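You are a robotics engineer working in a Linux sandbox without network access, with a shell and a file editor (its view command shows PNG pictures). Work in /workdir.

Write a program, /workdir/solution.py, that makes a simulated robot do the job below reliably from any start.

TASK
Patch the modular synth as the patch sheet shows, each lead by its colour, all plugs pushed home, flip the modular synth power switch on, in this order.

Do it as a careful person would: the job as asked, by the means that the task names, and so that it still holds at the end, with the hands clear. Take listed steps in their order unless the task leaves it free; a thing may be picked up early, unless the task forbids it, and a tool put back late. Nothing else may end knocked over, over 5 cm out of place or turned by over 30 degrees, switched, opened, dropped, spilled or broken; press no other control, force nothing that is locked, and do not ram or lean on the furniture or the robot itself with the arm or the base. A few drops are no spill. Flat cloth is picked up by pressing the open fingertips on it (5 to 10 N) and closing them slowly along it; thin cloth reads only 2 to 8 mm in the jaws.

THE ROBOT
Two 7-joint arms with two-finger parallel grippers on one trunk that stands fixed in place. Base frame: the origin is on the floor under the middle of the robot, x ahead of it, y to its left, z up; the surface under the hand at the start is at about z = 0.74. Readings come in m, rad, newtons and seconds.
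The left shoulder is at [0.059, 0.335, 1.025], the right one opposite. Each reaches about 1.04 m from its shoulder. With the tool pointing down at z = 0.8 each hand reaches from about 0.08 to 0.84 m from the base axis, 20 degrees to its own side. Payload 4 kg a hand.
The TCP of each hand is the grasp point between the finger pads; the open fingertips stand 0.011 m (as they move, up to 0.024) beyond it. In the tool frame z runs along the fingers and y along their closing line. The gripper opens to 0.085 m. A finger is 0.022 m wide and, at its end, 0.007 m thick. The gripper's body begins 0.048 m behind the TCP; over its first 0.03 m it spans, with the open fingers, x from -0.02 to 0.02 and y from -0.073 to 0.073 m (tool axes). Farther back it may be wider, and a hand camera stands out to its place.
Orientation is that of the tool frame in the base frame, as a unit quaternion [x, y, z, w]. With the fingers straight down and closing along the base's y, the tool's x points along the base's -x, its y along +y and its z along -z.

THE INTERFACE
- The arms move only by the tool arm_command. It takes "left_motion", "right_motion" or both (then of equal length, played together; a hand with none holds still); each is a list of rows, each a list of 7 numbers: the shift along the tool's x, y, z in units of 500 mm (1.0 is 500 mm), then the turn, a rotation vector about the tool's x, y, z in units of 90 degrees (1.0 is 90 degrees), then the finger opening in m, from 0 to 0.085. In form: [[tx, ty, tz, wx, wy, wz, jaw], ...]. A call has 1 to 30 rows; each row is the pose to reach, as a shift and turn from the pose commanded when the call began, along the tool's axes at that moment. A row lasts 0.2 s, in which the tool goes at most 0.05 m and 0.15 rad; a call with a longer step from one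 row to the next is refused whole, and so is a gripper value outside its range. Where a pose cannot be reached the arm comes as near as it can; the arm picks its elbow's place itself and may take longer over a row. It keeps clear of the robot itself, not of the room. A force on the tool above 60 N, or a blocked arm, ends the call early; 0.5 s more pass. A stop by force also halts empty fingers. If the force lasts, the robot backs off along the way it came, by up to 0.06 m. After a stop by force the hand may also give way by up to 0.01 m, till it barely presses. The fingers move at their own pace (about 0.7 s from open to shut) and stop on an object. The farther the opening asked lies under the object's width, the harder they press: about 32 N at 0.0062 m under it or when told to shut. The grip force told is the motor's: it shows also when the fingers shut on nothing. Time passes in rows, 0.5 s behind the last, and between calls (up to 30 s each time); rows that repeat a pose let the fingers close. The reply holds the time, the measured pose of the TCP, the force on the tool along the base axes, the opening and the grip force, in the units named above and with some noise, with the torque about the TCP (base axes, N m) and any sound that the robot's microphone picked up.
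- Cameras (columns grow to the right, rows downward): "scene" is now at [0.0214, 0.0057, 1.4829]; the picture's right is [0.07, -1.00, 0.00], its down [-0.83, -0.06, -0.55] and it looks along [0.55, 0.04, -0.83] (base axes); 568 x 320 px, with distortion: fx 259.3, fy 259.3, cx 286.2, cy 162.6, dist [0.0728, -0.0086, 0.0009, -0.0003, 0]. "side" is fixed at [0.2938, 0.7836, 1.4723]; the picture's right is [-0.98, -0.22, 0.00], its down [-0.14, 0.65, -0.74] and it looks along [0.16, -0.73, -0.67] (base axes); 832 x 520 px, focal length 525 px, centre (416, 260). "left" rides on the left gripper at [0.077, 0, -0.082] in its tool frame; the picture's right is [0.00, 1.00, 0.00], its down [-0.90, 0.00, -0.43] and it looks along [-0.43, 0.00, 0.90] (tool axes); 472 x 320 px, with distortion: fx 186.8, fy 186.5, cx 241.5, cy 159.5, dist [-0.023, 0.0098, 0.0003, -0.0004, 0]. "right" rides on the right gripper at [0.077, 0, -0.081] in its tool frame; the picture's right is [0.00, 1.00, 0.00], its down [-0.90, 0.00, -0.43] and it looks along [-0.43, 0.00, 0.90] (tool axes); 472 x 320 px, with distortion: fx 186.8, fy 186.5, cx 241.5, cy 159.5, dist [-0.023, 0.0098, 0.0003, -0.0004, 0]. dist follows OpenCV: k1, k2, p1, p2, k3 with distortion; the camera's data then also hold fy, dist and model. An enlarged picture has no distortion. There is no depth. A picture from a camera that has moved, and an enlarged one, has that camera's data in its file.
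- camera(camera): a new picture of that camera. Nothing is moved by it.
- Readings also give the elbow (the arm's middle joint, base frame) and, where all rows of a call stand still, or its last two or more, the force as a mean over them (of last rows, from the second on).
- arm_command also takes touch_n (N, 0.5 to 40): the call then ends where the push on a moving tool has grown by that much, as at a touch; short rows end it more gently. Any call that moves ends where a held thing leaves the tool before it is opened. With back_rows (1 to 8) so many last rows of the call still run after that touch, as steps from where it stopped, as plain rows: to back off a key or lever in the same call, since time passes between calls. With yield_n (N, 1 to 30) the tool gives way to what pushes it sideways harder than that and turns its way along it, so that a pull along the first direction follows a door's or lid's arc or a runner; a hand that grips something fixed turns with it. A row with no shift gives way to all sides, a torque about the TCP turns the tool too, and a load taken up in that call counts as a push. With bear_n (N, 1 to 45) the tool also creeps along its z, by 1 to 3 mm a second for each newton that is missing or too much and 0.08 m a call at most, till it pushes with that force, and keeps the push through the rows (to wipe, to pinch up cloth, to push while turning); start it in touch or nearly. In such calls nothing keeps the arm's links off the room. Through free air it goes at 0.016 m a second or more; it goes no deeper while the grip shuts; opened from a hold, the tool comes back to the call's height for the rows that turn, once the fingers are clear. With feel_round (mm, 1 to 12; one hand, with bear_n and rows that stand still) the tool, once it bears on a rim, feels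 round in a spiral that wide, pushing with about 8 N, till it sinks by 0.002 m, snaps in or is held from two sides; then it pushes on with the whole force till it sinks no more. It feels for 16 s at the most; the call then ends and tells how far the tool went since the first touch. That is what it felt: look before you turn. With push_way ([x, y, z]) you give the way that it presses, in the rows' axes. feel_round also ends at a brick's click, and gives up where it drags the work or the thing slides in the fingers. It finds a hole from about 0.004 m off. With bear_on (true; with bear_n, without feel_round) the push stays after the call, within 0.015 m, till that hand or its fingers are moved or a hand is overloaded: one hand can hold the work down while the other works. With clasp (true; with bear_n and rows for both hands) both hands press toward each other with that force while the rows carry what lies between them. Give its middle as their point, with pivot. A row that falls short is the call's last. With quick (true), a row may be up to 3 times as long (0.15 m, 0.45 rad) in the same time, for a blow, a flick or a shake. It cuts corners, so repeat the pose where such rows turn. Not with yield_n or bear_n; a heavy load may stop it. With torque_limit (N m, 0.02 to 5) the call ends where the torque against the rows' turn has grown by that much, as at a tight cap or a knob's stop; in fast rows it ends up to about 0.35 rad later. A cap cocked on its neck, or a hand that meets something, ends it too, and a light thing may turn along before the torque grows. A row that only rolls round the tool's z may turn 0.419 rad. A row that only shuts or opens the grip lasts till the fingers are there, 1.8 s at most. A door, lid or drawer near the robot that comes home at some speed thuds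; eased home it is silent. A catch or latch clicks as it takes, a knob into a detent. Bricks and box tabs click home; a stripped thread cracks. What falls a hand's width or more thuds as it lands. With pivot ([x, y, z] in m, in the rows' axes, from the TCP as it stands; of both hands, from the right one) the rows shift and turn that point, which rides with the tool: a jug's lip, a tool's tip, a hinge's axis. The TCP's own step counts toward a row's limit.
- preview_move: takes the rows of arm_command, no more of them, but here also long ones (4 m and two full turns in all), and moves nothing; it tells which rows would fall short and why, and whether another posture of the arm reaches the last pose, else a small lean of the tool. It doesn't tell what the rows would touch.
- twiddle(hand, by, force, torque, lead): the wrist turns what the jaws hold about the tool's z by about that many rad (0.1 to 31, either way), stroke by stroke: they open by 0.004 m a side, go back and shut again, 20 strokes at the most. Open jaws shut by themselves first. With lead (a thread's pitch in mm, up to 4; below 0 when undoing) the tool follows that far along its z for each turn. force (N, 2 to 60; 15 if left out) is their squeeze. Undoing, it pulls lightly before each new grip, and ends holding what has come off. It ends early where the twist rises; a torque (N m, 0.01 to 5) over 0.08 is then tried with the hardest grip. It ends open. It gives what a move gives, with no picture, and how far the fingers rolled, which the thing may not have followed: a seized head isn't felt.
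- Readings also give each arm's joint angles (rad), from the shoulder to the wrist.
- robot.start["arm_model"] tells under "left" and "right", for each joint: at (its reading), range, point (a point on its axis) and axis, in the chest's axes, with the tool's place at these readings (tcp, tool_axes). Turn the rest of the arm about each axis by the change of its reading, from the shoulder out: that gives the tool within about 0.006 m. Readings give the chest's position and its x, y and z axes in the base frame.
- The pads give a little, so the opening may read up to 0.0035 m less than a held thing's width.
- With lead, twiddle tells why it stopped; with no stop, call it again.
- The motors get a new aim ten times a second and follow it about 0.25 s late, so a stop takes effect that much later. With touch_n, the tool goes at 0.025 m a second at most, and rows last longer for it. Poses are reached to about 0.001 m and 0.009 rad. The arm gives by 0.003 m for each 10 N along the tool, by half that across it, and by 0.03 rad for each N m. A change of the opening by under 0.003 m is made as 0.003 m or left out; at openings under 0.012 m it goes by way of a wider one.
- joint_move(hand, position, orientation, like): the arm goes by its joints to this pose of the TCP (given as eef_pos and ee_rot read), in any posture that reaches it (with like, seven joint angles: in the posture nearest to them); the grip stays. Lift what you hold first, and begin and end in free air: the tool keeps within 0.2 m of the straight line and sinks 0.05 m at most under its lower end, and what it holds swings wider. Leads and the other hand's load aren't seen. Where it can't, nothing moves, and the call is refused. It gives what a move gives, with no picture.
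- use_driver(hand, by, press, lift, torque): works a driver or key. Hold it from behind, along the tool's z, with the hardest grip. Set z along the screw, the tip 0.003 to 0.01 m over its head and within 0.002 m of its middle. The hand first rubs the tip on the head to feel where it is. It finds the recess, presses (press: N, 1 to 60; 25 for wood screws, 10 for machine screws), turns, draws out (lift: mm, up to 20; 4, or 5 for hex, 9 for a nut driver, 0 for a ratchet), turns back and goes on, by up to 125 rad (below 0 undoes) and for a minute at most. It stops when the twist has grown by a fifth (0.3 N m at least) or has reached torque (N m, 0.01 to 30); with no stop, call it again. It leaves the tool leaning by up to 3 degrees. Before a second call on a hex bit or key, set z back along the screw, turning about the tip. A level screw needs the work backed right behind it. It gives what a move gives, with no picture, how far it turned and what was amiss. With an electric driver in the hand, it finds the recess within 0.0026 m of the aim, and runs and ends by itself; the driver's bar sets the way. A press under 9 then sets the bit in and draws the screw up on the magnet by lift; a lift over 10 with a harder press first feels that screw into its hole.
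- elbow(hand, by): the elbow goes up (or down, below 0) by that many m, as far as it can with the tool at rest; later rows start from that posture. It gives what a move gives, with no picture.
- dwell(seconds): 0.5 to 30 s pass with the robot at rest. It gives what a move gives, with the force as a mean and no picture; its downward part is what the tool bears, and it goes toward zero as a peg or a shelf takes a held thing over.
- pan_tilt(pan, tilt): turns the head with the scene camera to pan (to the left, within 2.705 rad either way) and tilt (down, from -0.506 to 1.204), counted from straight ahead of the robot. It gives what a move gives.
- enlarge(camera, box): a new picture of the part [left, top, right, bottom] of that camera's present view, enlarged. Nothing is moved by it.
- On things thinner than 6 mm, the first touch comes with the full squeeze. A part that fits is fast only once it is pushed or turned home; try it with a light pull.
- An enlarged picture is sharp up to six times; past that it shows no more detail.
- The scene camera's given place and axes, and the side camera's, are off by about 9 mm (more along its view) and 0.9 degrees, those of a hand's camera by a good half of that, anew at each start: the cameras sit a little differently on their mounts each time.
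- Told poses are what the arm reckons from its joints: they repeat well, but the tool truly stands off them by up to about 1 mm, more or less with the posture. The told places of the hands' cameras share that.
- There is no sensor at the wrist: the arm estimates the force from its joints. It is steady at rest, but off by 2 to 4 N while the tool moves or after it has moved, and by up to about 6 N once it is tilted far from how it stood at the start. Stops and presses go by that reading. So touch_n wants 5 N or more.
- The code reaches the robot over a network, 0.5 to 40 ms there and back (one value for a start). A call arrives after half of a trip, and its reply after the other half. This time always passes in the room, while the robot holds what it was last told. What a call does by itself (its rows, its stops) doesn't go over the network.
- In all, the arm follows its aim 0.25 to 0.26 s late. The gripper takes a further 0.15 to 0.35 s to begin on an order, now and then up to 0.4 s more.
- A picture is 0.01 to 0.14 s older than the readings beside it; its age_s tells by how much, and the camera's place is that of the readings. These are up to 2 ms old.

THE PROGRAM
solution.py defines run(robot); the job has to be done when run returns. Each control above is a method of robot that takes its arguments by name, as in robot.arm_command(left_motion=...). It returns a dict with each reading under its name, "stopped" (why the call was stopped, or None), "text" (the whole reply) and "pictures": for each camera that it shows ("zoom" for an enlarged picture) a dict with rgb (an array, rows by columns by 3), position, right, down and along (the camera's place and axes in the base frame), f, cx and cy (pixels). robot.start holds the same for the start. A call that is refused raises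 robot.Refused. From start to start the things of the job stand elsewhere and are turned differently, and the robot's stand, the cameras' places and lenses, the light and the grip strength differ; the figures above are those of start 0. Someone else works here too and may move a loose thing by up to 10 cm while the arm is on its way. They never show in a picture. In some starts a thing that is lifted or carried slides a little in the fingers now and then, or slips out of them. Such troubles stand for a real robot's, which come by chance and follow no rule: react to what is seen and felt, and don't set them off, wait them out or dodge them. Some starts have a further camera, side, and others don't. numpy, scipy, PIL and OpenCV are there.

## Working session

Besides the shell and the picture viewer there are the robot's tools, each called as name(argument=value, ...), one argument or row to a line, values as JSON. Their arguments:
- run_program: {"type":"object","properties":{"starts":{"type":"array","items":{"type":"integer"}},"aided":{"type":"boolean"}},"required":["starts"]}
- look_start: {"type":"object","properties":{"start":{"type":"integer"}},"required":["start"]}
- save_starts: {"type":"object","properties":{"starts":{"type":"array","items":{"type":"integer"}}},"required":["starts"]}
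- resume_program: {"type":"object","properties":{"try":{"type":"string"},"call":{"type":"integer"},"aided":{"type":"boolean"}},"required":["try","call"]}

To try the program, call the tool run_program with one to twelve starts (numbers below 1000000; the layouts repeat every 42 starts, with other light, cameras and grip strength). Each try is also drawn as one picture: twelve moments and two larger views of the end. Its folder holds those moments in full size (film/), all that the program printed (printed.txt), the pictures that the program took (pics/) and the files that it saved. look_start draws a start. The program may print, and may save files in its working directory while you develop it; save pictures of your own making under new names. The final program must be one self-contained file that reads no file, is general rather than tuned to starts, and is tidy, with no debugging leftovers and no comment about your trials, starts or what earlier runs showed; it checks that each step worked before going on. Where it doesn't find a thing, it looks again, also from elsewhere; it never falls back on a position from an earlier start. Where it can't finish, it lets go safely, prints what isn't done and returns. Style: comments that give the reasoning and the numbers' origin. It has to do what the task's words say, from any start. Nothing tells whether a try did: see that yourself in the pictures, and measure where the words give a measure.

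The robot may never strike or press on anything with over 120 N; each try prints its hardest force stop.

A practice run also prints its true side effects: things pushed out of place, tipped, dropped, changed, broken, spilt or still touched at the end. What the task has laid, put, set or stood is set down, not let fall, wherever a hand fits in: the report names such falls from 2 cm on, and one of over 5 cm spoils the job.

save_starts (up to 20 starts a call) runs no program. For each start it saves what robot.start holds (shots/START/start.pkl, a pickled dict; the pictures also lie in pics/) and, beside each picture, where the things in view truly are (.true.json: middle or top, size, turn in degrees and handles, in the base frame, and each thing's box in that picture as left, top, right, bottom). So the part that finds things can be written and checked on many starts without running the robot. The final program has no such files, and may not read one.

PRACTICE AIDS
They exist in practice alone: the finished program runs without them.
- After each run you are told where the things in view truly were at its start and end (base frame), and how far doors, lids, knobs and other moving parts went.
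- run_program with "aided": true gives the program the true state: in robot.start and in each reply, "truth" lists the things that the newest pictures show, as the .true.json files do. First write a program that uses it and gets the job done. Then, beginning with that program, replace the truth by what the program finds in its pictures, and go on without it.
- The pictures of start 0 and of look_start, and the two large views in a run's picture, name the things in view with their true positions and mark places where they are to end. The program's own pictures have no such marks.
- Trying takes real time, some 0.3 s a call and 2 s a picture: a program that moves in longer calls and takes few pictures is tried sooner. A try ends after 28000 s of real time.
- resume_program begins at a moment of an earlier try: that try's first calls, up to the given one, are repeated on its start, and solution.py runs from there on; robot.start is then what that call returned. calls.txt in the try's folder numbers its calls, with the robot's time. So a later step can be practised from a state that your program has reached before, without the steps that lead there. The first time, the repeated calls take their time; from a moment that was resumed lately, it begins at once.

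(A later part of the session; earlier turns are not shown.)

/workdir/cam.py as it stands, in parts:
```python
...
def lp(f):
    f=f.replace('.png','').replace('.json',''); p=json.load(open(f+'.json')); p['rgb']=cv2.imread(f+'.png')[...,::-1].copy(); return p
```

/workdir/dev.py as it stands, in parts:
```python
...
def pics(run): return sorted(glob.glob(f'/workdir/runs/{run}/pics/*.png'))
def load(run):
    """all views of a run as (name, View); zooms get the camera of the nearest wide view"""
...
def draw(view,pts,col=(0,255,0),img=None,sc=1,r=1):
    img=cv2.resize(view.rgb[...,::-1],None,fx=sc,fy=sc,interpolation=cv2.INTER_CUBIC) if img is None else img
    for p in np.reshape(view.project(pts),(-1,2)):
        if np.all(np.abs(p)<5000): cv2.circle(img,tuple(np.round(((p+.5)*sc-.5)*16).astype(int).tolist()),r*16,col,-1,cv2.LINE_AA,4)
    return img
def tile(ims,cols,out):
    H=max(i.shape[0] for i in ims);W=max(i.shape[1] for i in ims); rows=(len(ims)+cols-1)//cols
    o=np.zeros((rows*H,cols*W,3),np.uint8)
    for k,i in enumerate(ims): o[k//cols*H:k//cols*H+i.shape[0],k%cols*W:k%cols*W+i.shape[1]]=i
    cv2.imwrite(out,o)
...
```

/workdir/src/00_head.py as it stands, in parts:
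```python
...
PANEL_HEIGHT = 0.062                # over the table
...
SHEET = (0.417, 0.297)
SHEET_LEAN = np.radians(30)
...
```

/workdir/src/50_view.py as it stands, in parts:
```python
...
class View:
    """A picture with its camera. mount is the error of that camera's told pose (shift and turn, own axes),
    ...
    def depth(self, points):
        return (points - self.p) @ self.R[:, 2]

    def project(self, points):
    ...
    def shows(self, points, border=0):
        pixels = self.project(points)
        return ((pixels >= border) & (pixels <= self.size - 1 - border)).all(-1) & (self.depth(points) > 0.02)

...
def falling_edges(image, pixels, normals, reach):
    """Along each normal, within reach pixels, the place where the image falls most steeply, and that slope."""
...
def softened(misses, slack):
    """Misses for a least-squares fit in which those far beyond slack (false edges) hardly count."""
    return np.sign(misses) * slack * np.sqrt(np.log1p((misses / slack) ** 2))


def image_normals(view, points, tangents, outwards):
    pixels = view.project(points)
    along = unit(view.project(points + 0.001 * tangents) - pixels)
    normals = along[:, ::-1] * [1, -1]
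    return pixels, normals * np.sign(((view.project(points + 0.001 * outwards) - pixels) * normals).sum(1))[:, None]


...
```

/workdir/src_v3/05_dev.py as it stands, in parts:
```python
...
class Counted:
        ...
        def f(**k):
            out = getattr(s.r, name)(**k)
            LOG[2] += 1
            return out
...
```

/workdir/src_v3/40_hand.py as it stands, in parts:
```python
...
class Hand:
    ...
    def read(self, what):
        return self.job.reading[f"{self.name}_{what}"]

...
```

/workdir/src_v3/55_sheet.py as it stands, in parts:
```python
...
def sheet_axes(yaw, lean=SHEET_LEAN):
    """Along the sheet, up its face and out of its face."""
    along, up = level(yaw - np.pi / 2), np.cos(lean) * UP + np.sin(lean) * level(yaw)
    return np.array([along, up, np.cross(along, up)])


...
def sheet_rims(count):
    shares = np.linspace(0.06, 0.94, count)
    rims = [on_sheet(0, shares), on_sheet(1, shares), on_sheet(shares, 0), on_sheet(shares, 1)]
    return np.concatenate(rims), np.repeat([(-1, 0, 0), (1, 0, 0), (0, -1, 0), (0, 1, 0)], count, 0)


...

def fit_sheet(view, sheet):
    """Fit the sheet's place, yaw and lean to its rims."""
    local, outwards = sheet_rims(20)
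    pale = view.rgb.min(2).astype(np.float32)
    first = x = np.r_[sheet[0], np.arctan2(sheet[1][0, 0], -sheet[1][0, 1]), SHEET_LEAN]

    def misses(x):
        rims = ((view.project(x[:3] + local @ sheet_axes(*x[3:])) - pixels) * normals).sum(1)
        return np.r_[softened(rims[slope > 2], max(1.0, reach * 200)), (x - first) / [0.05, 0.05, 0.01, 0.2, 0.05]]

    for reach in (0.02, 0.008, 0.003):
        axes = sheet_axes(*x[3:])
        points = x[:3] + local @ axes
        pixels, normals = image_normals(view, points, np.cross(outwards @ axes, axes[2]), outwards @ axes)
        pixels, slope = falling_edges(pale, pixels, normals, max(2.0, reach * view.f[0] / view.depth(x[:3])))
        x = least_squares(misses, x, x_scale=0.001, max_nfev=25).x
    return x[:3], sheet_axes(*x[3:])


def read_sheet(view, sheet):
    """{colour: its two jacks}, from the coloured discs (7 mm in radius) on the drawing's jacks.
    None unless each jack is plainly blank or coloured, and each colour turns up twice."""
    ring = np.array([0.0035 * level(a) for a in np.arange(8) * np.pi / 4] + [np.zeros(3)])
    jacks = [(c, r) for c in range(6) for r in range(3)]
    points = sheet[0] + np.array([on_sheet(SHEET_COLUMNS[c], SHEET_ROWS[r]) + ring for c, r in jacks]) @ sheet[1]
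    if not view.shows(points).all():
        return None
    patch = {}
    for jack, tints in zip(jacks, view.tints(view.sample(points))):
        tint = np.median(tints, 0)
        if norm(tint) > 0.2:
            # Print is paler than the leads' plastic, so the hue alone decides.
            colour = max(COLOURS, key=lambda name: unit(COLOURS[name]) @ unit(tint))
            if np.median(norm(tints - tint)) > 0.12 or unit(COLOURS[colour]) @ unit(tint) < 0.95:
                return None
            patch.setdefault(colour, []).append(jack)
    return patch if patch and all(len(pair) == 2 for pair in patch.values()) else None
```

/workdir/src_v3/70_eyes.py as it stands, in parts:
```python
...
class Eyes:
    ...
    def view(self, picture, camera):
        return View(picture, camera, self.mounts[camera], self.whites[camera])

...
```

```bash
cd /workdir && cat src/78_sight.py src/70_eyes.py; cat x9.py; cat t41.py; cat dev.py
```

```text
# ---------------------------------------------------------------- seeing one lead

class Sight:
    """Finds the plugs of one colour: lying, dangling, in the fingers and in a jack."""

    def __init__(self, job, colour):
        self.job, self.eyes, self.room, self.colour = job, job.eyes, job.room, colour

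    def lying(self, view, near, half, axes, count=1):
        """Finds at the height of near and with the slope of the axes, which is what lets one camera do."""
        def on_its_level(plug):
            return [(plug.at(-BODY / 2)[2] - near[2]) / 0.0003, (plug.axis[2] - axes[0, 2]) / 0.02]

        return find_plugs([view], self.colour, lattice(near, (*half, 0), 0.0025), axes, on_its_level, count, strict=True)

    def in_space(self, views, near, half, step, axes, **how):
        """Finds anywhere in a box on which two of the views agree."""
        found = find_plugs(views, self.colour, lattice(near, half, step), axes, **how) if len(views) > 1 else []
        for find in found:  #DEV
            log("in_air", find.score, find.plug.foot, find.plug.axis, find.agree)  #DEV
            shot(views, find.plug)  #DEV
        return [find for find in found if find.score > 0.36 and sorted(find.agree)[-2] >= 14]

    def crowding(self, view, plug):
        """The share of the table beside the plug, where the fingers come down, that other leads take up."""
        beside = np.r_[-20:-7:2, 8:21:2][:, None] * 0.001 * np.cross(plug.axis, UP)
        spots = plug.at(np.linspace(-BODY, 0, 12)[:, None, None]) + beside
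        return sum(view.sample(spots, view.masks[colour]).mean() for colour in COLOURS if colour != self.colour)

    def on_table(self, camera, places):
        """Plugs flat on the table round these places (u, v), as (score, crowding, plug). A clear view gives
        a plug over 0.6; cables, wooden blocks and the sheet's drawing come to 0.5."""
        found = []
        for u, v in places:
            near = self.room.panel.place([u, v, PLUG_RADIUS - PANEL_HEIGHT])
            view = self.eyes.zoom(camera, lattice(near, (0.12, 0.2, 0), 0.04))
            found += [(score, self.crowding(view, plug), plug) for score, plug, agree in self.lying(view, near, (0.17, 0.24), flat_axes(), 3)
                      if score > 0.57 and agree[0] >= 20 and not self.eyes.behind_arm(view, plug.foot)]     # the gripper has bluish glints
        return found

    def over_synth(self):
        """Plugs that have come down on the synth or on other leads, from the head and both parked hands."""
        found = []
        for u in (-0.17, 0.05, 0.27):
            near, half = self.room.panel.place([u, 0.02, 0.025]), (0.19, 0.125, 0.085)
            views = self.eyes.zooms(lattice(near, (0.15, 0.1, 0.05), 0.05))
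            found += [(score, 0, plug) for score, plug, _ in self.in_space(views, near, half, 0.004, axes_round(UP, 180), count=3, strict=True)
                      if score > 0.5]
        return found

    def find_loose(self):
        """The lead's plugs as (crowding, plug). After a trouble it may lie anywhere, so it is sought more widely."""
        for hand in self.job.hands.values():
            self.job.park(hand)
        self.job.survey.follow_synth()
        self.job.survey.follow_sheet()
        found = self.on_table("scene", itertools.product((-0.28, 0.05, 0.38), (-0.13, 0.15)))
        if self.job.troubles or not found:
            # The head takes a raised plug for one further off on the table.
            head = self.eyes.lens("scene")
            raised = [item for item in self.over_synth() if item[2].at(-BODY / 2)[2] > self.room.table + 0.009]
            found = raised + [item for item in found if all(norm(head.project(item[2].foot) - head.project(plug.foot)) > 6
                                                            for _, _, plug in raised)]
        for hand in self.job.hands.values():
            if not found:
                u = 0.05 - 0.3 * hand.side
                target = self.room.panel.place([u, 0.02, -PANEL_HEIGHT])
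                hand.fly_to([self.eyes.facing(hand, target, attitude(0, np.radians(tilt)), 0.45) for tilt in (-10, 5, -25)])
                found = self.on_table(hand.name, [(u, -0.13), (u, 0.15)])
        plugs = []
        for _, crowding, plug in sorted(found, key=lambda item: -item[0]):
            if all(norm(plug.at(-BODY / 2) - other.at(-BODY / 2)) > 0.05 for _, other in plugs):
                plugs.append((crowding, plug))
        log("loose", [(round(float(s), 2), round(float(c), 2), p.foot) for s, c, p in found])
        if not plugs:
            raise Trouble("the lead is not to be seen")
        return plugs[:2]

    def look_again(self, hand, plug):
        """The lying plug, as the hand's own camera sees it."""
        axes = turns(UP, np.radians(np.arange(-15, 16, 5))) @ plug.axis
        found = self.lying(self.eyes.zoom(hand.name, plug.surroundings(0.05)), plug.at(-BODY / 2), (0.025, 0.025), axes)
        log("lying", [(float(s), p.foot - plug.foot, p.axis, a) for s, p, a in found])
        if not found or found[0].score < 0.45:
            raise Trouble("the plug is not where it was")
        return found[0].plug

    def dangling(self, cameras, near, half, step):
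        """The hanging plug, if it is in that box. The cable's curl may hold it level."""
        box = lattice(near, np.add(half, 0.03), 0.01)
        views = [self.eyes.zoom(camera, box) for camera in cameras if self.eyes.lens(camera).shows(near, 10)]
        found = self.in_space(views, near, half, step, axes_round(-UP, 110))
        return found[0].plug if found else None

    def settled(self, cameras, plug):
        """The dangling plug, once two looks find it in the same place."""
        near, plug = plug.at(-BODY / 2), None
        for _ in range(6):
            before, plug = plug, self.dangling(cameras, near, (0.03,) * 3, 0.003)
            if plug and before and norm(plug.foot - before.foot) < 0.0025:
                return plug
            self.job.call("dwell", seconds=0.6 if plug and not before else 2.0)
        raise Trouble("the dangling plug is not to be seen at rest")

    def in_hand(self, hand, cameras, mounts):
        """Measure the held plug, which lies in the plane between the pads, but may have slid or turned in it.
        Tells whether it was plain to see."""
        hand.check_hold()
        pose, was = hand.pose, hand.held
        around = was.to_room(pose).surroundings(0.03)
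        views = [self.eyes.zoom(camera, around) for camera in cameras if self.eyes.lens(camera).shows(around.mean(0), 10)]
        for view in views:
            view.remount(mounts[view.camera])
            aside = (view.p - pose.p) @ pose.R[:, 1]
            if abs(aside) > 0.015:      # the nearer finger hides part of it; 2 mm are added for the arm's error
                finger = itertools.product((-0.013, 0.013), np.sign(aside) * np.array([PLUG_RADIUS, 0.013]), (-0.04, 0.027))
                view.hide(pose.p + np.array(list(finger)) @ pose.R.T)

        def between_pads(plug):
            # What the views cannot tell (one camera alone sees no depth) stays as it was.
            grip = plug.to_tool(pose)
            return [grip.at(-BODY / 2)[1] / 0.0015, grip.axis[1] / 0.02, *(grip.foot - was.foot) / 0.005, *(grip.axis - was.axis) / 0.15]

        middles = lattice(np.array([0, 0, 0.022]), (0.02, 0.002, 0.02), (0.002, 0.001, 0.002))
        axes = flat_axes(5)[:, [0, 2, 1]]
        found = find_plugs(views, self.colour, pose.p + middles @ pose.R.T, axes[axes @ was.axis > 0.4] @ pose.R.T,
                           between_pads, like=was.to_room(pose))
        for score, plug, agree in found:  #DEV
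            grip = plug.to_tool(pose)  #DEV
            log("in_hand", hand.name, score, grip.foot * 1e3, np.degrees(np.arctan2(grip.axis[0], grip.axis[2])), grip.axis[1], agree, hand.gap)  #DEV
            shot(views, plug)  #DEV
        plain = bool(found) and found[0].score > 0.37 and max(found[0].agree) >= 16
        if plain:
            hand.held = found[0].plug.to_tool(pose)
        return plain

    def check_grip(self, hand):
        return self.in_hand(hand, (hand.name, "scene"), self.eyes.mounts)

    def standing(self, views, jack):
        """How high this lead's plug stands in the jack, as each view has it that shows it plainly."""
        mouth = self.room.panel.jack(jack)
        middles = lattice(mouth + (BODY / 2 + 0.005) * UP, (0.001, 0.001, 0.007), 0.001)

        def upright(plug):
            return [*(plug.foot - mouth)[:2] / 0.0007, *plug.axis[:2] / 0.02]

        found = [find for view in views for find in find_plugs([view], self.colour, middles, -UP[None], upright, like=Plug(mouth, -UP))]
        log("standing", jack, [(round(float(s), 2), a[0], round(float(p.foot[2] - mouth[2]) * 1e3, 1)) for s, p, a in found])
        return [plug.foot[2] - mouth[2] for score, plug, agree in found if score > 0.45 and agree[0] >= 20]
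# ---------------------------------------------------------------- looking

class Eyes:
    """The three cameras that every start has, with what has been learnt of their errors."""

    def __init__(self, job):
        self.job = job
        self.mounts = {name: np.zeros(6) for name in ("scene", "left", "right")}
        self.whites = {name: (200, 200, 200) for name in self.mounts}
        self.lenses = {name: View(job.robot.start["pictures"][name], name, np.zeros(6)) for name in self.mounts}
        self.on_tool = {name: Pose((self.lenses[name].p - hand.pose.p) @ hand.pose.R, hand.pose.R.T @ self.lenses[name].R)
                        for name, hand in job.hands.items()}

    def view(self, picture, camera):
        return View(picture, camera, self.mounts[camera], self.whites[camera])

    def look(self, camera):
        self.lenses[camera] = self.view(self.job.call("camera", camera=camera)["pictures"][camera], camera)
        return self.lenses[camera]

    def lens(self, camera, pose=None):
        """The camera's geometry (no new picture) with its hand at the pose, or as it stands."""
        lens = copy.copy(self.lenses[camera])
        if camera in self.on_tool:
            pose, seat = pose or self.job.hands[camera].pose, self.on_tool[camera]
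            lens.told = Pose(pose.p + pose.R @ seat.p, pose.R @ seat.R)
        lens.remount(self.mounts[camera])
        return lens

    def zoom(self, camera, points):
        """An enlarged picture that takes in the points, at most six times, as no more detail comes beyond that."""
        lens = self.lens(camera)
        pixels = np.clip(lens.project(points), 0, lens.size)
        half = np.clip((np.ptp(pixels, axis=0) / 2 / lens.size).max(), 1 / 12, 0.5) * lens.size
        middle = np.clip((pixels.max(0) + pixels.min(0)) / 2, half, lens.size - half)
        box = np.round(np.r_[middle - half, middle + half]).astype(int).tolist()
        return self.view(self.job.call("enlarge", camera=camera, box=box)["pictures"]["zoom"], camera)

    def zooms(self, points):
        """Enlarged pictures from all cameras that look at the middle of the points."""
        return [self.zoom(camera, points) for camera in self.mounts if self.lens(camera).shows(points.mean(0), 10)]

    def behind_arm(self, view, point):
        sight = np.linspace(view.p, point, 40)[None]
        return any(apart(sight, np.zeros(40), *hand.outline())[0] < 0 for hand in self.job.hands.values())

    def facing(self, hand, target, axes, distance):
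        """The tool's pose, with these axes, from which its camera looks straight at the target."""
        seat = self.on_tool[hand.name]
        return Pose(target - axes @ (seat.p + distance * seat.R[:, 2]), axes)

    def turn_head(self, target):
        towards = target - self.lenses["scene"].p
        self.job.call("pan_tilt", pan=float(np.arctan2(towards[1], towards[0])),
                      tilt=float(np.arctan2(-towards[2], norm(towards[:2]))))
        return self.look("scene")

    def learn_whites(self, views, panel):
        points = panel.place([[(c * PITCH + u, v, 0) for u in (-0.022, 0.022) for v in np.linspace(-0.07, 0.07, 15)]
                              for c in (-2, 0, 2)])
        for camera in {view.camera for view in views}:
            colours = [view.sample(points)[view.shows(points, 2)] for view in views if view.camera == camera]
            self.whites[camera] = np.median(np.concatenate(colours), 0)


def run(robot):
    robot = Counted(robot); job = Job(robot); restore(job)
    foot, axes = job.room.sheet; corner = foot - SHEET[0]/2*axes[0]; front=unit(axes[2]*[1,1,0])
    h, r = job.hands["left"], job.hands["right"]
    back = np.arctan2(-axes[2,1],-axes[2,0]); opts=[]; sheet=job.room.sheet
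    edge = corner + (job.room.table+.036-corner[2])/axes[1,2]*axes[1]
    for turn,tilt in itertools.product((10,20,30,40),(45,55,35,65)):
        R=attitude(back+np.radians(turn)+np.pi,-np.radians(tilt)); P=Pose(edge-.014*axes[0]-R[:,2]*(fingertip(0)-.012),R)
        if hand_room(job.room,[shifted(P,-.05*R[:,2])],0)[0]>0:
            opts.append((turn/10+abs(tilt-45)/20,[shifted(P,-.09*R[:,2]+.03*UP),shifted(P,-.05*R[:,2]),P],(turn,tilt)))
    job.room.sheet=None
    c,post,o=r.best_plan(opts); log("hold",c,o[2]); job.room.sheet=sheet
    r.fly(post[0]); r.grip(0); r.slide(o[1][1]); r.slide(o[1][2],step=.015); at=r.pose
    job.eyes.look("right")
    checkpoint(job,"held")
    plug=h.held.to_room(h.pose); way=-axes[0]
    L=norm((plug.foot-corner)[:2]); goal=Plug(corner*[1,1,0]+[0,0,plug.foot[2]]+(L-.01)*way-.004*front,way)
    box=lattice(corner+.02*axes[0],(.1,.2,.02),.02); f0=h.force
    job.eyes.zoom("scene",box)
    h.slide(shifted(h.aim,goal.foot-plug.foot),step=.01)
    for k in range(16):
        job.eyes.zoom("scene",box); log("pull",k,h.force,h.gap,r.force,(r.pose.p-at.p)*1e3)
        if norm(h.force-f0)>26: break
        h.nudge(.012*way,step=.004,rest=1)
        if k%2: r.correct(at)
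    job.eyes.zoom("scene",box); job.eyes.look("scene"); job.eyes.look("right")
from dev import *
# triangulate the board's corner from run 024 pictures (drawn: fitted sheet outline)
run='029_start23'; st=pickle.load(open('runs/025_start23/state0057_gripped.pkl','rb')); foot,axes=st['sheet']
f=sorted(glob.glob(f'runs/{run}/pics/*right.png'))[-2]; v=View(lp(f),'right',st['mounts']['right'])
out=np.vstack([foot+np.linspace(-.5,.5,80)[:,None]*SHEET[0]*axes[0],foot-SHEET[0]/2*axes[0]+np.linspace(0,SHEET[1],60)[:,None]*axes[1]])
ims=[draw(v,out,sc=2)]
f=sorted(glob.glob('runs/024_start23/pics/*zoom.png'))[-1]; v=View(lp(f),'left',st['mounts']['left']); ims.append(draw(v,out,sc=1.5,r=2))
tile(ims,2,'v/a.png')
import glob,json,pickle,sys,os,time
for _f in sorted(glob.glob('/workdir/src/[0-9]*.py')): exec(compile(open(_f).read(),_f,'exec'))
from cam import lp
np.set_printoptions(precision=4,suppress=True,linewidth=150)
def pics(run): return sorted(glob.glob(f'/workdir/runs/{run}/pics/*.png'))
def load(run):
    """all views of a run as (name, View); zooms get the camera of the nearest wide view"""
    out=[];last={}
    for f in pics(run):
        n=os.path.basename(f)[:-4]; cam=n.split('_')[1]; p=lp(f)
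        if cam=='zoom':
            cam=p.get('camera') or min(last,key=lambda c:np.linalg.norm(np.array(last[c])-p['position']))
        else: last[cam]=p['position']
        out.append((n,View(p,cam,np.zeros(6))))
    return out
def draw(view,pts,col=(0,255,0),img=None,sc=1,r=1):
    img=cv2.resize(view.rgb[...,::-1],None,fx=sc,fy=sc,interpolation=cv2.INTER_CUBIC) if img is None else img
    for p in np.reshape(view.project(pts),(-1,2)):
        if np.all(np.abs(p)<5000): cv2.circle(img,tuple(np.round(((p+.5)*sc-.5)*16).astype(int).tolist()),r*16,col,-1,cv2.LINE_AA,4)
    return img
def tile(ims,cols,out):
    H=max(i.shape[0] for i in ims);W=max(i.shape[1] for i in ims); rows=(len(ims)+cols-1)//cols
    o=np.zeros((rows*H,cols*W,3),np.uint8)
    for k,i in enumerate(ims): o[k//cols*H:k//cols*H+i.shape[0],k%cols*W:k%cols*W+i.shape[1]]=i
    cv2.imwrite(out,o)
def chains(s=0):
    st=pickle.load(open(f'/workdir/shots/{s}/start.pkl','rb'))
    return {n:Chain(st['arm_model'][n],np.array(st['chest position']),np.array(st['chest axes'])) for n in('left','right')}
def state(run,call=9999):
    f=[f for f in sorted(glob.glob(f'/workdir/runs/{run}/state*.pkl')) if int(os.path.basename(f)[5:9])<=call][-1]
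    return pickle.load(open(f,'rb'))
def calls_of(run):
    """call number -> picture file, for camera/enlarge calls"""
    C=[l.split() for l in open(f'/workdir/runs/{run}/calls.txt') if l.split() and l.split()[0].isdigit()]
    C=[int(c[0]) for c in C if c[3] in('camera','enlarge')]
    F=[f for f in pics(run) if not os.path.basename(f).startswith('000_')]
    F.sort(key=lambda f:int(os.path.basename(f).split('_')[0]))
    return dict(zip(C,F)) if len(C)==len(F) else print('mismatch',len(C),len(F))
def vat(run,call,cam):
    st=state(run,call); return View(lp(calls_of(run)[call]),cam,st['mounts'][cam],st['whites'][cam])
def withmask(v,c): return np.hstack([v.rgb[...,::-1],cv2.cvtColor((v.masks[c]*255).astype(np.uint8),cv2.COLOR_GRAY2BGR)])
log=lambda *a: (lambda o: None)(print(f"[{LOG[0]:.0f}s c0 f0]",*[round(float(t),4) if isinstance(t,(float,np.floating)) else t for t in a]))

import functools
calls_of=functools.lru_cache(None)(calls_of)
CAM={'s':'scene','l':'left','r':'right'}
def vv(run,spec):
    return vat(run,int(spec[:-1]),CAM[spec[-1]])
```

```bash
cd /workdir && export OMP_NUM_THREADS=1 && python t41.py && cat runs/029_start23/log.txt && cat t39.py && cat x7.py && python - <<'E'
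import json,glob
for s in (3,8,19,23,38,0):
    d=json.load(open(glob.glob(f'shots/{s}/pics/*scene*.true.json')[0]))
    things=d if isinstance(d,list) else d.get('things',d)
    for t in things:
        if 'sheet' in str(t.get('name','')) or 'stand' in str(t.get('name','')): print(s,t)
E
```

```text
[0s c57 f0] hold 3.3133 (20, 55)
[107s c67 f0] pull 0 [-0.3 -1.1 -0.2] 0.0112 [-0.3 -0.3  1. ] [-0.6  0.8  0.7]
[109s c69 f0] pull 1 [-1.1 -2.1 -1.9] 0.0112 [ 1.2 -0.2 -0.6] [-0.2  0.2 -0.1]
[111s c72 f0] pull 2 [-1.3 -1.2 -1.1] 0.0112 [ 1.1 -0.9 -0.3] [-0.2  0.2  0.1]
[112s c74 f0] pull 3 [-0.3 -1.5 -2. ] 0.0112 [ 1.2 -1.3  0. ] [-0.2  0.2  0.1]
[114s c77 f0] pull 4 [-1.6 -1.7 -0.5] 0.0112 [ 1.7 -1.7  0. ] [-0.2  0.2  0.1]
[116s c79 f0] pull 5 [-0.2 -1.2 -1.3] 0.0112 [ 0.6 -1.1  0.5] [-0.2 -0.2  0.8]
[118s c82 f0] pull 6 [-0.9 -1.6  0.1] 0.0112 [ 0.1 -1.2  0.6] [-0.1 -0.3  0.5]
[119s c84 f0] pull 7 [-0.6 -2.2 -1.9] 0.0112 [-0.3  0.3 -0.4] [-0.2 -0.4 -0.6]
[121s c87 f0] pull 8 [-0.3 -2.1 -1.7] 0.0112 [0.5 0.9 0.3] [-0.2 -0.5 -0.2]
[122s c89 f0] pull 9 [-1.5 -2.1 -1.9] 0.0112 [-0.1  0.6  0. ] [ 0.4  0.4 -0.1]
[125s c92 f0] pull 10 [-1.7 -1.5 -1.4] 0.0112 [-0.4  0.2  0.1] [ 0.   0.2 -0.2]
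[126s c94 f0] pull 11 [-0.5 -2.1 -1.5] 0.0112 [-0.3  0.6 -0.6] [-0.4  0.4  0. ]
[128s c97 f0] pull 12 [-1.5 -1.2 -0.7] 0.0112 [-0.5 -1.2 -1.3] [-0.3  0.  -0.1]
[129s c99 f0] pull 13 [-1.2 -2.4 -1.1] 0.0112 [-0.6 -1.6 -1.3] [-0.4  0.2  0.1]
[131s c102 f0] pull 14 [-1.  -2.3 -1.7] 0.0112 [ 0.2 -0.5 -1. ] [0.2 0.3 0.4]
[133s c104 f0] pull 15 [-0.8 -0.1 -1.7] 0.0112 [ 1.4  0.5 -0.6] [ 0.7 -0.1  0.2]
from dev import *
# plug places of the rear leads + sheet, from start pictures
import multiprocessing as mp
class J: pass
def job(s):
    st=pickle.load(open(f'shots/{s}/start.pkl','rb')); out=[]
    for cam in ('scene',):
        v=View(st['pictures'][cam],cam,np.zeros(6)); room=Room(); P=room.panel=find_panel(v)
        pts=P.place([[(c * PITCH + u, w, 0) for u in (-0.022, 0.022) for w in np.linspace(-0.07, 0.07, 15)] for c in (-2, 0, 2)])
        v.white=np.median(v.sample(pts).reshape(-1,3),0).astype(np.float32)
        foot,axes=fit_sheet(v,find_sheet(v,room))
        g=np.stack(np.meshgrid(np.arange(-.5,.5,.002),np.arange(.25,-.3,-.002)),-1)
        front=unit(axes[2]*[1,1,0]); pts=foot*[1,1,0]+[0,0,room.table+.003]+g[...,:1]*axes[0]-g[...,1:]*front
        im=v.sample(pts)[...,::-1].copy(); cv2.line(im,(146,125),(354,125),(0,255,0),1); cv2.putText(im,str(s),(5,20),0,.6,(255,255,255),2)
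    return im[50:230,:420]
with mp.Pool(2) as Q: tile(Q.map(job,range(42)),4,'v/a.png')
def run(robot):
    robot = Counted(robot); job = Job(robot)
    if not restore(job): job.prepare()
    checkpoint(job,"prepared")
    foot, axes = job.room.sheet; corner = foot - SHEET[0]/2*axes[0]
    L = Lead(job,"pink",job.patch["pink"]); found = L.sight.find_loose()
    plug = max((p for _,p in found), key=lambda p:p.foot[1]); h = job.hands["left"]
    log("outer", plug, corner)
    opts=[]
    for degrees,flipped in ((90,0),(90,1),(65,0),(65,1)):
        for skew in (0,-.3,.3,-.55,.55):
            grip=grip_of(np.radians(degrees), PLUG_RADIUS-0.001, flipped); pose=pose_for(plug,grip,-UP,skew)
            opts.append((abs(skew)*5+flipped,[shifted(pose,.09*UP),pose,shifted(pose,.01*UP),shifted(pose,.01*UP-.1*axes[0])],grip,skew))
    c,post,(_,poses,grip,skew)=h.best_plan(opts)
    log("plan",c,grip,skew)
    h.grip(JAW_NARROW+.022*abs(skew)); h.fly(post[0])
    for height in (0.03, 0.012):
        plug = L.sight.look_again(h, plug); pose = pose_for(plug, grip, -UP, skew); h.slide(shifted(pose, height*UP))
    h.nudge(-0.017*UP, touch_n=5); h.nudge(.0015*UP); L.close_on(h,grip); h.nudge(.008*UP,rest=3)
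    checkpoint(job,"gripped")
    box=lattice(corner+.02*axes[0],(.1,.2,.02),.02)
    for k in range(8):
        job.eyes.zoom("scene",box); log("pull",k,h.force,h.gap)
        h.nudge(-.02*axes[0],step=.005,rest=3)
    job.eyes.zoom("scene",box)
```

View /workdir/v/a.png

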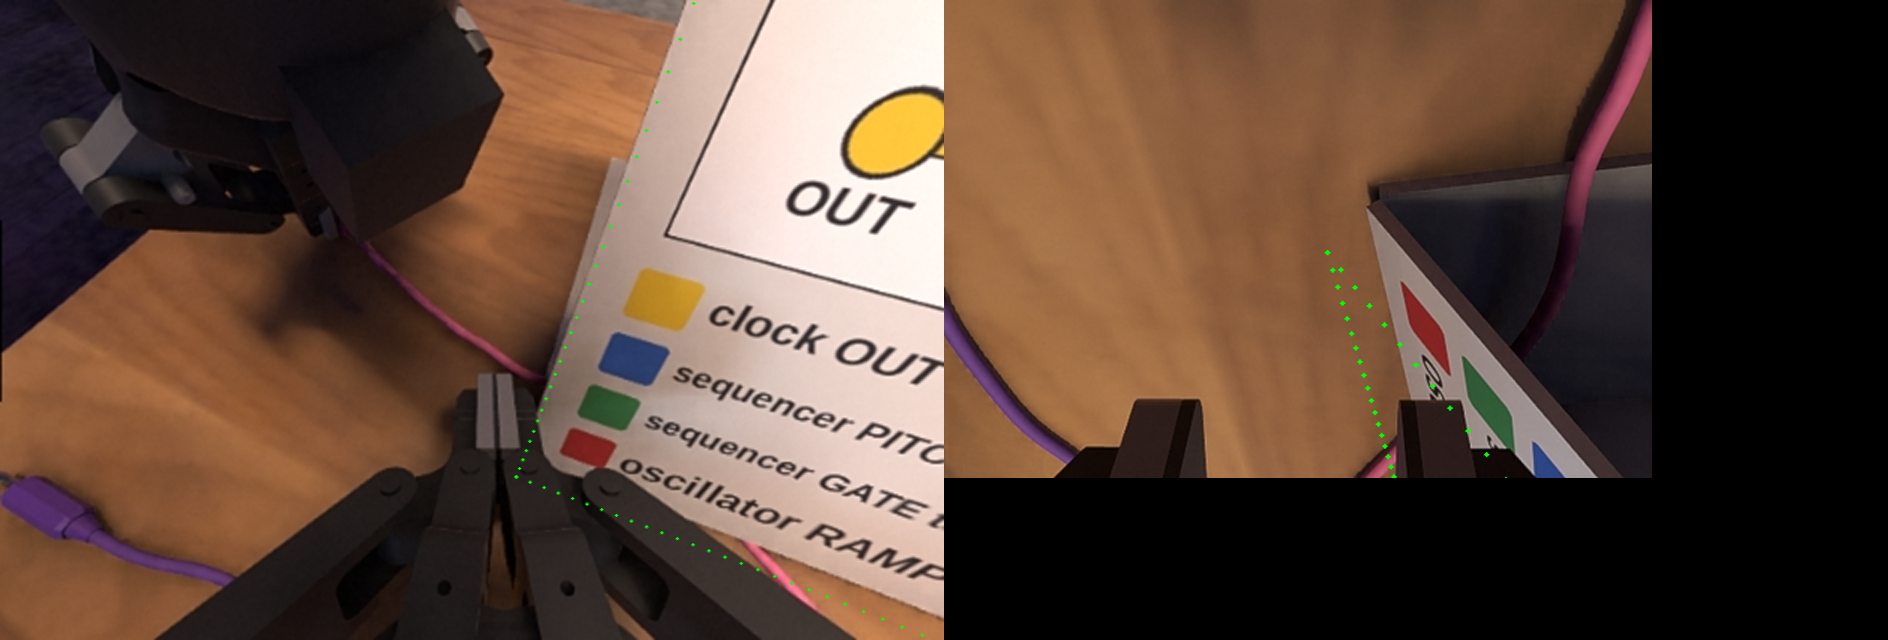

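```bash
cd /workdir && export OMP_NUM_THREADS=1 && cat > t42.py <<'E'
from dev import *
# joint fit of the sheet's size from scene zoom + hand views
for run,stf in (('024_start23','025_start23/state0057_gripped.pkl'),):
    print([os.path.basename(f) for f in pics(run)])
for run in ('025_start23','025_start8'):
    st=pickle.load(open(f'runs/{run}/state0038_prepared.pkl','rb')); foot,axes=st['sheet']
    print(run,foot,st['panel'][0][2]-PANEL_HEIGHT,np.degrees(np.arccos(axes[1,2])))
print([os.path.basename(f) for f in pics('025_start23')])
E
python t42.py; sed -n 1,120p src/50_view.py
```

```text
['000_left.png', '000_right.png', '000_scene.png', '000_side.png', '013_scene.png', '015_scene.png', '019_left.png', '021_left.png', '025_left.png', '029_left.png', '034_right.png', '037_right.png', '041_right.png', '044_right.png', '047_zoom.png', '048_scene.png', '049_zoom.png', '050_side.png', '051_zoom.png', '052_zoom.png', '054_zoom.png', '058_zoom.png', '066_zoom.png']
025_start23 [ 0.7434 -0.0295  0.7537] 0.7393015052185552 30.12888677370243
025_start8 [ 0.7601 -0.1015  0.7539] 0.7395514399407703 30.134571077835908
['000_left.png', '000_right.png', '000_scene.png', '000_side.png', '013_scene.png', '015_scene.png', '019_left.png', '021_left.png', '025_left.png', '029_left.png', '034_right.png', '037_right.png', '041_right.png', '044_right.png', '047_zoom.png', '048_scene.png', '049_zoom.png', '050_zoom.png', '051_scene.png', '052_zoom.png', '053_zoom.png', '054_zoom.png', '055_zoom.png', '056_zoom.png', '057_zoom.png', '063_zoom.png', '065_zoom.png', '072_zoom.png', '074_zoom.png', '077_zoom.png', '079_zoom.png', '081_zoom.png', '084_zoom.png', '086_zoom.png', '088_zoom.png', '091_zoom.png']
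# ---------------------------------------------------------------- pictures

class View:
    """A picture with its camera. mount is the error of that camera's told pose (shift and turn, own axes),
    white the colour that it gives to the white face plates."""

    def __init__(self, picture, camera, mount, white=(200, 200, 200)):
        self.rgb, self.camera, self.white = np.ascontiguousarray(picture["rgb"]), camera, np.array(white, np.float32)
        self.hidden = np.zeros(self.rgb.shape[:2], np.float32)
        self.told = Pose(np.array(picture["position"], float),
                         orthonormal(np.array([picture["right"], picture["down"], picture["along"]]).T))
        self.f = np.array([picture["f"], picture.get("fy", picture["f"])])
        self.middle = np.array([picture["cx"], picture["cy"]]) - 0.5     # array indices count pixel middles
        self.dist = np.array(picture.get("dist", np.zeros(5)), float)
        self.size = np.array(self.rgb.shape[1::-1])
        self.remount(mount)

    def remount(self, mount):
        self.p, self.R = self.told.p + self.told.R @ mount[:3], self.told.R @ rotation(mount[3:])

    def depth(self, points):
        return (points - self.p) @ self.R[:, 2]

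    def project(self, points):
        local = (np.asarray(points) - self.p) @ self.R
        x, y = np.moveaxis(np.clip(local[..., :2] / np.maximum(local[..., 2:], 1e-6), -2, 2), -1, 0)
        k1, k2, p1, p2, k3 = self.dist
        r = x * x + y * y
        g = 1 + r * (k1 + r * (k2 + r * k3))
        return self.middle + self.f * np.stack([x * g + 2 * p1 * x * y + p2 * (r + 2 * x * x),
                                                y * g + p1 * (r + 2 * y * y) + 2 * p2 * x * y], -1)

    def ray(self, pixels):
        pixels = np.asarray(pixels, float)
        flat = ((pixels - self.middle) / self.f).reshape(-1, 1, 2)
        flat = cv2.undistortPoints(flat, np.eye(3), self.dist).reshape(pixels.shape)
        return unit(np.concatenate([flat, np.ones_like(flat[..., :1])], -1) @ self.R.T)

    def on_level(self, pixels, z):
        rays = self.ray(pixels)
        return self.p + rays * (z - self.p[2]) / rays[..., 2:]

    def shows(self, points, border=0):
        pixels = self.project(points)
        return ((pixels >= border) & (pixels <= self.size - 1 - border)).all(-1) & (self.depth(points) > 0.02)

    def sample(self, points, image=None):
        """The image's values at a 2-d array of points in the room; 0 outside the picture."""
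        return lookup(self.rgb if image is None else image, self.project(points))

    def tints(self, rgb):
        """Red against green and yellow against blue, as logarithms: free of brightness and colour cast."""
        r, g, b = np.moveaxis(np.log((rgb + np.float32(5)) / (self.white + 5)), -1, 0)
        return np.stack([(r - g) / 2 ** 0.5, (r + g - 2 * b) / 6 ** 0.5], -1)

    def hide(self, corners):
        """Mark what lies behind the solid with these corners as unknown."""
        cv2.fillConvexPoly(self.hidden, cv2.convexHull(np.round(self.project(corners)).astype(np.int32)), 1)

    @cached_property
    def smooth(self):
        return cv2.GaussianBlur(self.rgb.astype(np.float32), (0, 0), 0.7)

    @cached_property
    def masks(self):
        """For each colour, from 0 to 1 at each pixel: is it nearer to that than to any other, to the backdrops and to grey?"""
        tints = self.tints(self.smooth)
        off = np.array([tint_distance(tints, tint) for tint in (*COLOURS.values(), *BACKDROPS.values())] + [norm(tints)])
        nearest, next_nearest = np.partition(off, 1, axis=0)[:2]
        leads = np.where(off > nearest, nearest, next_nearest) - off
        return dict(zip(COLOURS, (np.clip(0.5 + leads / 0.25, 0, 1) * np.clip(3 - off / 0.15, 0, 1)).astype(np.float32)))

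    def likeness(self, colour):
        """The mask, and at 0.7 what may be that colour in the shade: upright faces get less of the warm lamp
        than the panel does, so that pink passes for purple and orange for wood. In the dark all tints fade."""
        rgb, tint = cv2.GaussianBlur(self.smooth, (0, 0), 0.7), np.array(COLOURS[colour])
        bright = rgb.mean(-1)
        spread = 0.06 ** 2 * np.eye(2) + 0.2 ** 2 * np.outer(WARMER, WARMER) + 0.15 ** 2 * np.outer(tint, tint)
        off = self.tints(rgb) * (1 + 4 / (bright[..., None] + 3)) - (tint - 0.1 * WARMER)
        off = np.sqrt((off @ np.linalg.inv(spread) * off).sum(-1))
        shaded = np.clip(2.2 - 0.7 * off, 0, 1) * np.clip((0.7 - bright / self.white.mean()) / 0.15, 0, 1)
        return np.maximum(self.masks[colour], 0.7 * shaded).astype(np.float32)

    @cached_property
    def shades(self):
        """Logarithms of the colours, with brightness counting for a third: facets and shadows differ mostly in that."""
        logs = np.log(self.rgb + np.float32(12))
        return logs - 0.65 * logs.mean(-1, keepdims=True)

    def grain(self, blur):
        """The edges at that blur (pixels): their normals as vectors of the doubled angle, of length 1 where they are plain."""
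        smooth = cv2.GaussianBlur(self.shades, (0, 0), blur)
        down, right = np.gradient(smooth * 2.5 * blur, axis=(0, 1))     # so scaled, a step reads as its height
        doubled = np.stack([(right * right - down * down).sum(-1), (2 * right * down).sum(-1)], -1)
        return (doubled / (norm(doubled)[..., None] + 0.15 ** 2)).astype(np.float32)

    def scale(self, point):
        """Pixels a metre."""
        return self.f[0] / max(self.depth(point), 0.05)


def tint_distance(tints, tint):
    """Distance from a colour, which gloss may wash out and shade may deepen by a quarter."""
    tint = np.array(tint, np.float32)
    return norm(tints - np.clip(tints @ tint / (tint @ tint), 0.85, 1.25)[..., None] * tint)


def lookup(image, pixels, outside=0):
    pixels = pixels.astype(np.float32)
    return np.concatenate([cv2.remap(image, part[..., 0], part[..., 1], cv2.INTER_LINEAR, borderValue=outside)
                           for part in np.array_split(pixels, len(pixels) // 30000 + 1)])     # OpenCV's limit on rows


def falling_edges(image, pixels, normals, reach):
    """Along each normal, within reach pixels, the place where the image falls most steeply, and that slope."""
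    offsets = np.arange(-reach - 1, reach + 1.01, 0.25)
    tangents = normals[:, ::-1] * [1, -1]
    lines = pixels[:, None] + offsets[:, None] * normals[:, None]
    profile = np.mean([lookup(image, lines + k * tangents[:, None], np.nan) for k in (-1, 0, 1)], 0)
    slope = -4 * ndimage.gaussian_filter1d(profile, 3, axis=1, order=1, mode="nearest")
```

```bash
cd /workdir && export OMP_NUM_THREADS=1 && python - <<'E'
import re
s=open('src/55_sheet.py').read()
old=s[s.index('def fit_sheet'):s.index('def read_sheet')]
new='''def fit_sheet(view, sheet):
    """Fit the sheet's place, yaw and lean to its rims. Its lower edge keeps its height, which settles its distance."""
    local, outwards = sheet_rims(20)
    pale = view.rgb.min(2).astype(np.float32)
    first = x = np.r_[sheet[0], np.arctan2(sheet[1][0, 0], -sheet[1][0, 1]), SHEET_LEAN]

    def misses(x):
        rims = ((view.project(x[:3] + local @ sheet_axes(*x[3:])) - pixels) * normals).sum(1)
        return np.r_[softened(rims[slope > 2], max(1.0, reach * 200)), (x - first) / [0.05, 0.05, 0.0005, 0.2, 0.05]]

    for reach in (0.02, 0.008, 0.003):
        axes = sheet_axes(*x[3:])
        points = x[:3] + local @ axes
        pixels, normals = image_normals(view, points, np.cross(outwards @ axes, axes[2]), outwards @ axes)
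        pixels, slope = falling_edges(pale, pixels, normals, max(2.0, reach * view.f[0] / view.depth(x[:3])))
        x = least_squares(misses, x, x_scale=0.001, max_nfev=25).x
    return x[:3], sheet_axes(*x[3:])


'''
open('/tmp/new_fit.py','w').write(new)
E
cat > t42.py <<'E'
from dev import *
st=pickle.load(open('runs/025_start23/state0057_gripped.pkl','rb')); foot,axes=st['sheet']; table=st['panel'][0][2]-PANEL_HEIGHT
V=[View(lp('runs/025_start23/pics/049_zoom.png'),'scene',st['mounts']['scene']),
   View(lp(sorted(glob.glob('runs/029_start23/pics/*right.png'))[-2]),'right',st['mounts']['right'])]
V+=[View(lp(f'runs/025_start23/pics/{n}_left.png'),'left',st['mounts']['left']) for n in ('019','025','029')]
V+=[View(lp(f'runs/025_start23/pics/{n}_right.png'),'right',st['mounts']['right']) for n in ('034','037','041','044')]
def pts(x,n=30):
    s=np.linspace(.03,.97,n); W,H=x[5:7]
    loc=np.concatenate([np.c_[np.full(n,-W/2),s*H,0*s],np.c_[np.full(n,W/2),s*H,0*s],np.c_[(s-.5)*W,0*s,0*s],np.c_[(s-.5)*W,0*s+H,0*s]])
    return x[:3]+loc@sheet_axes(*x[3:5])
out=np.repeat([(-1,0,0),(1,0,0),(0,-1,0),(0,1,0)],30,0)
x=np.r_[foot,np.arctan2(axes[0,0],-axes[0,1]),SHEET_LEAN,SHEET]
for reach in (.015,.008,.004,.003):
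    D=[]
    for v in V:
        ax=sheet_axes(*x[3:5]); P=pts(x); px,nm=image_normals(v,P,np.cross(out@ax,ax[2]),out@ax)
        px,sl=falling_edges(v.rgb.min(2).astype(np.float32),px,nm,max(2,reach*v.f[0]/max(.1,np.median(v.depth(P)))))
        D.append((px,nm,(sl>4)&v.shows(P,3)))
    r=least_squares(lambda x:np.concatenate([softened(((v.project(pts(x))-px)*nm).sum(1)[k],1.) for v,(px,nm,k) in zip(V,D)]),x,x_scale=.001); x=r.x
    print(x,x[2]-table,[int(d[2].sum()) for d in D],np.sqrt(np.mean(r.fun**2)))
tile([cv2.resize(draw(v,pts(x),sc=2),(560,380)) for v in V],3,'v/a.png')
E
python t42.py
```

```text
[ 0.7522 -0.0298  0.7438  0.089   0.5087  0.4209  0.3016] 0.0045184806190082805 [120, 23, 14, 32, 54, 28, 27, 35, 44] 0.8257013018670168
[ 0.7522 -0.0298  0.7438  0.0889  0.5099  0.421   0.3016] 0.00449062745572093 [120, 24, 15, 32, 55, 23, 27, 30, 44] 0.5971891513157371
[ 0.7521 -0.0298  0.7438  0.0886  0.5114  0.4211  0.3016] 0.004495830077634322 [120, 23, 15, 31, 55, 22, 24, 28, 44] 0.4610603087179251
[ 0.7521 -0.0298  0.7438  0.0887  0.5111  0.4211  0.3016] 0.004513224391105242 [120, 23, 15, 31, 55, 22, 24, 27, 44] 0.450605481648422
```

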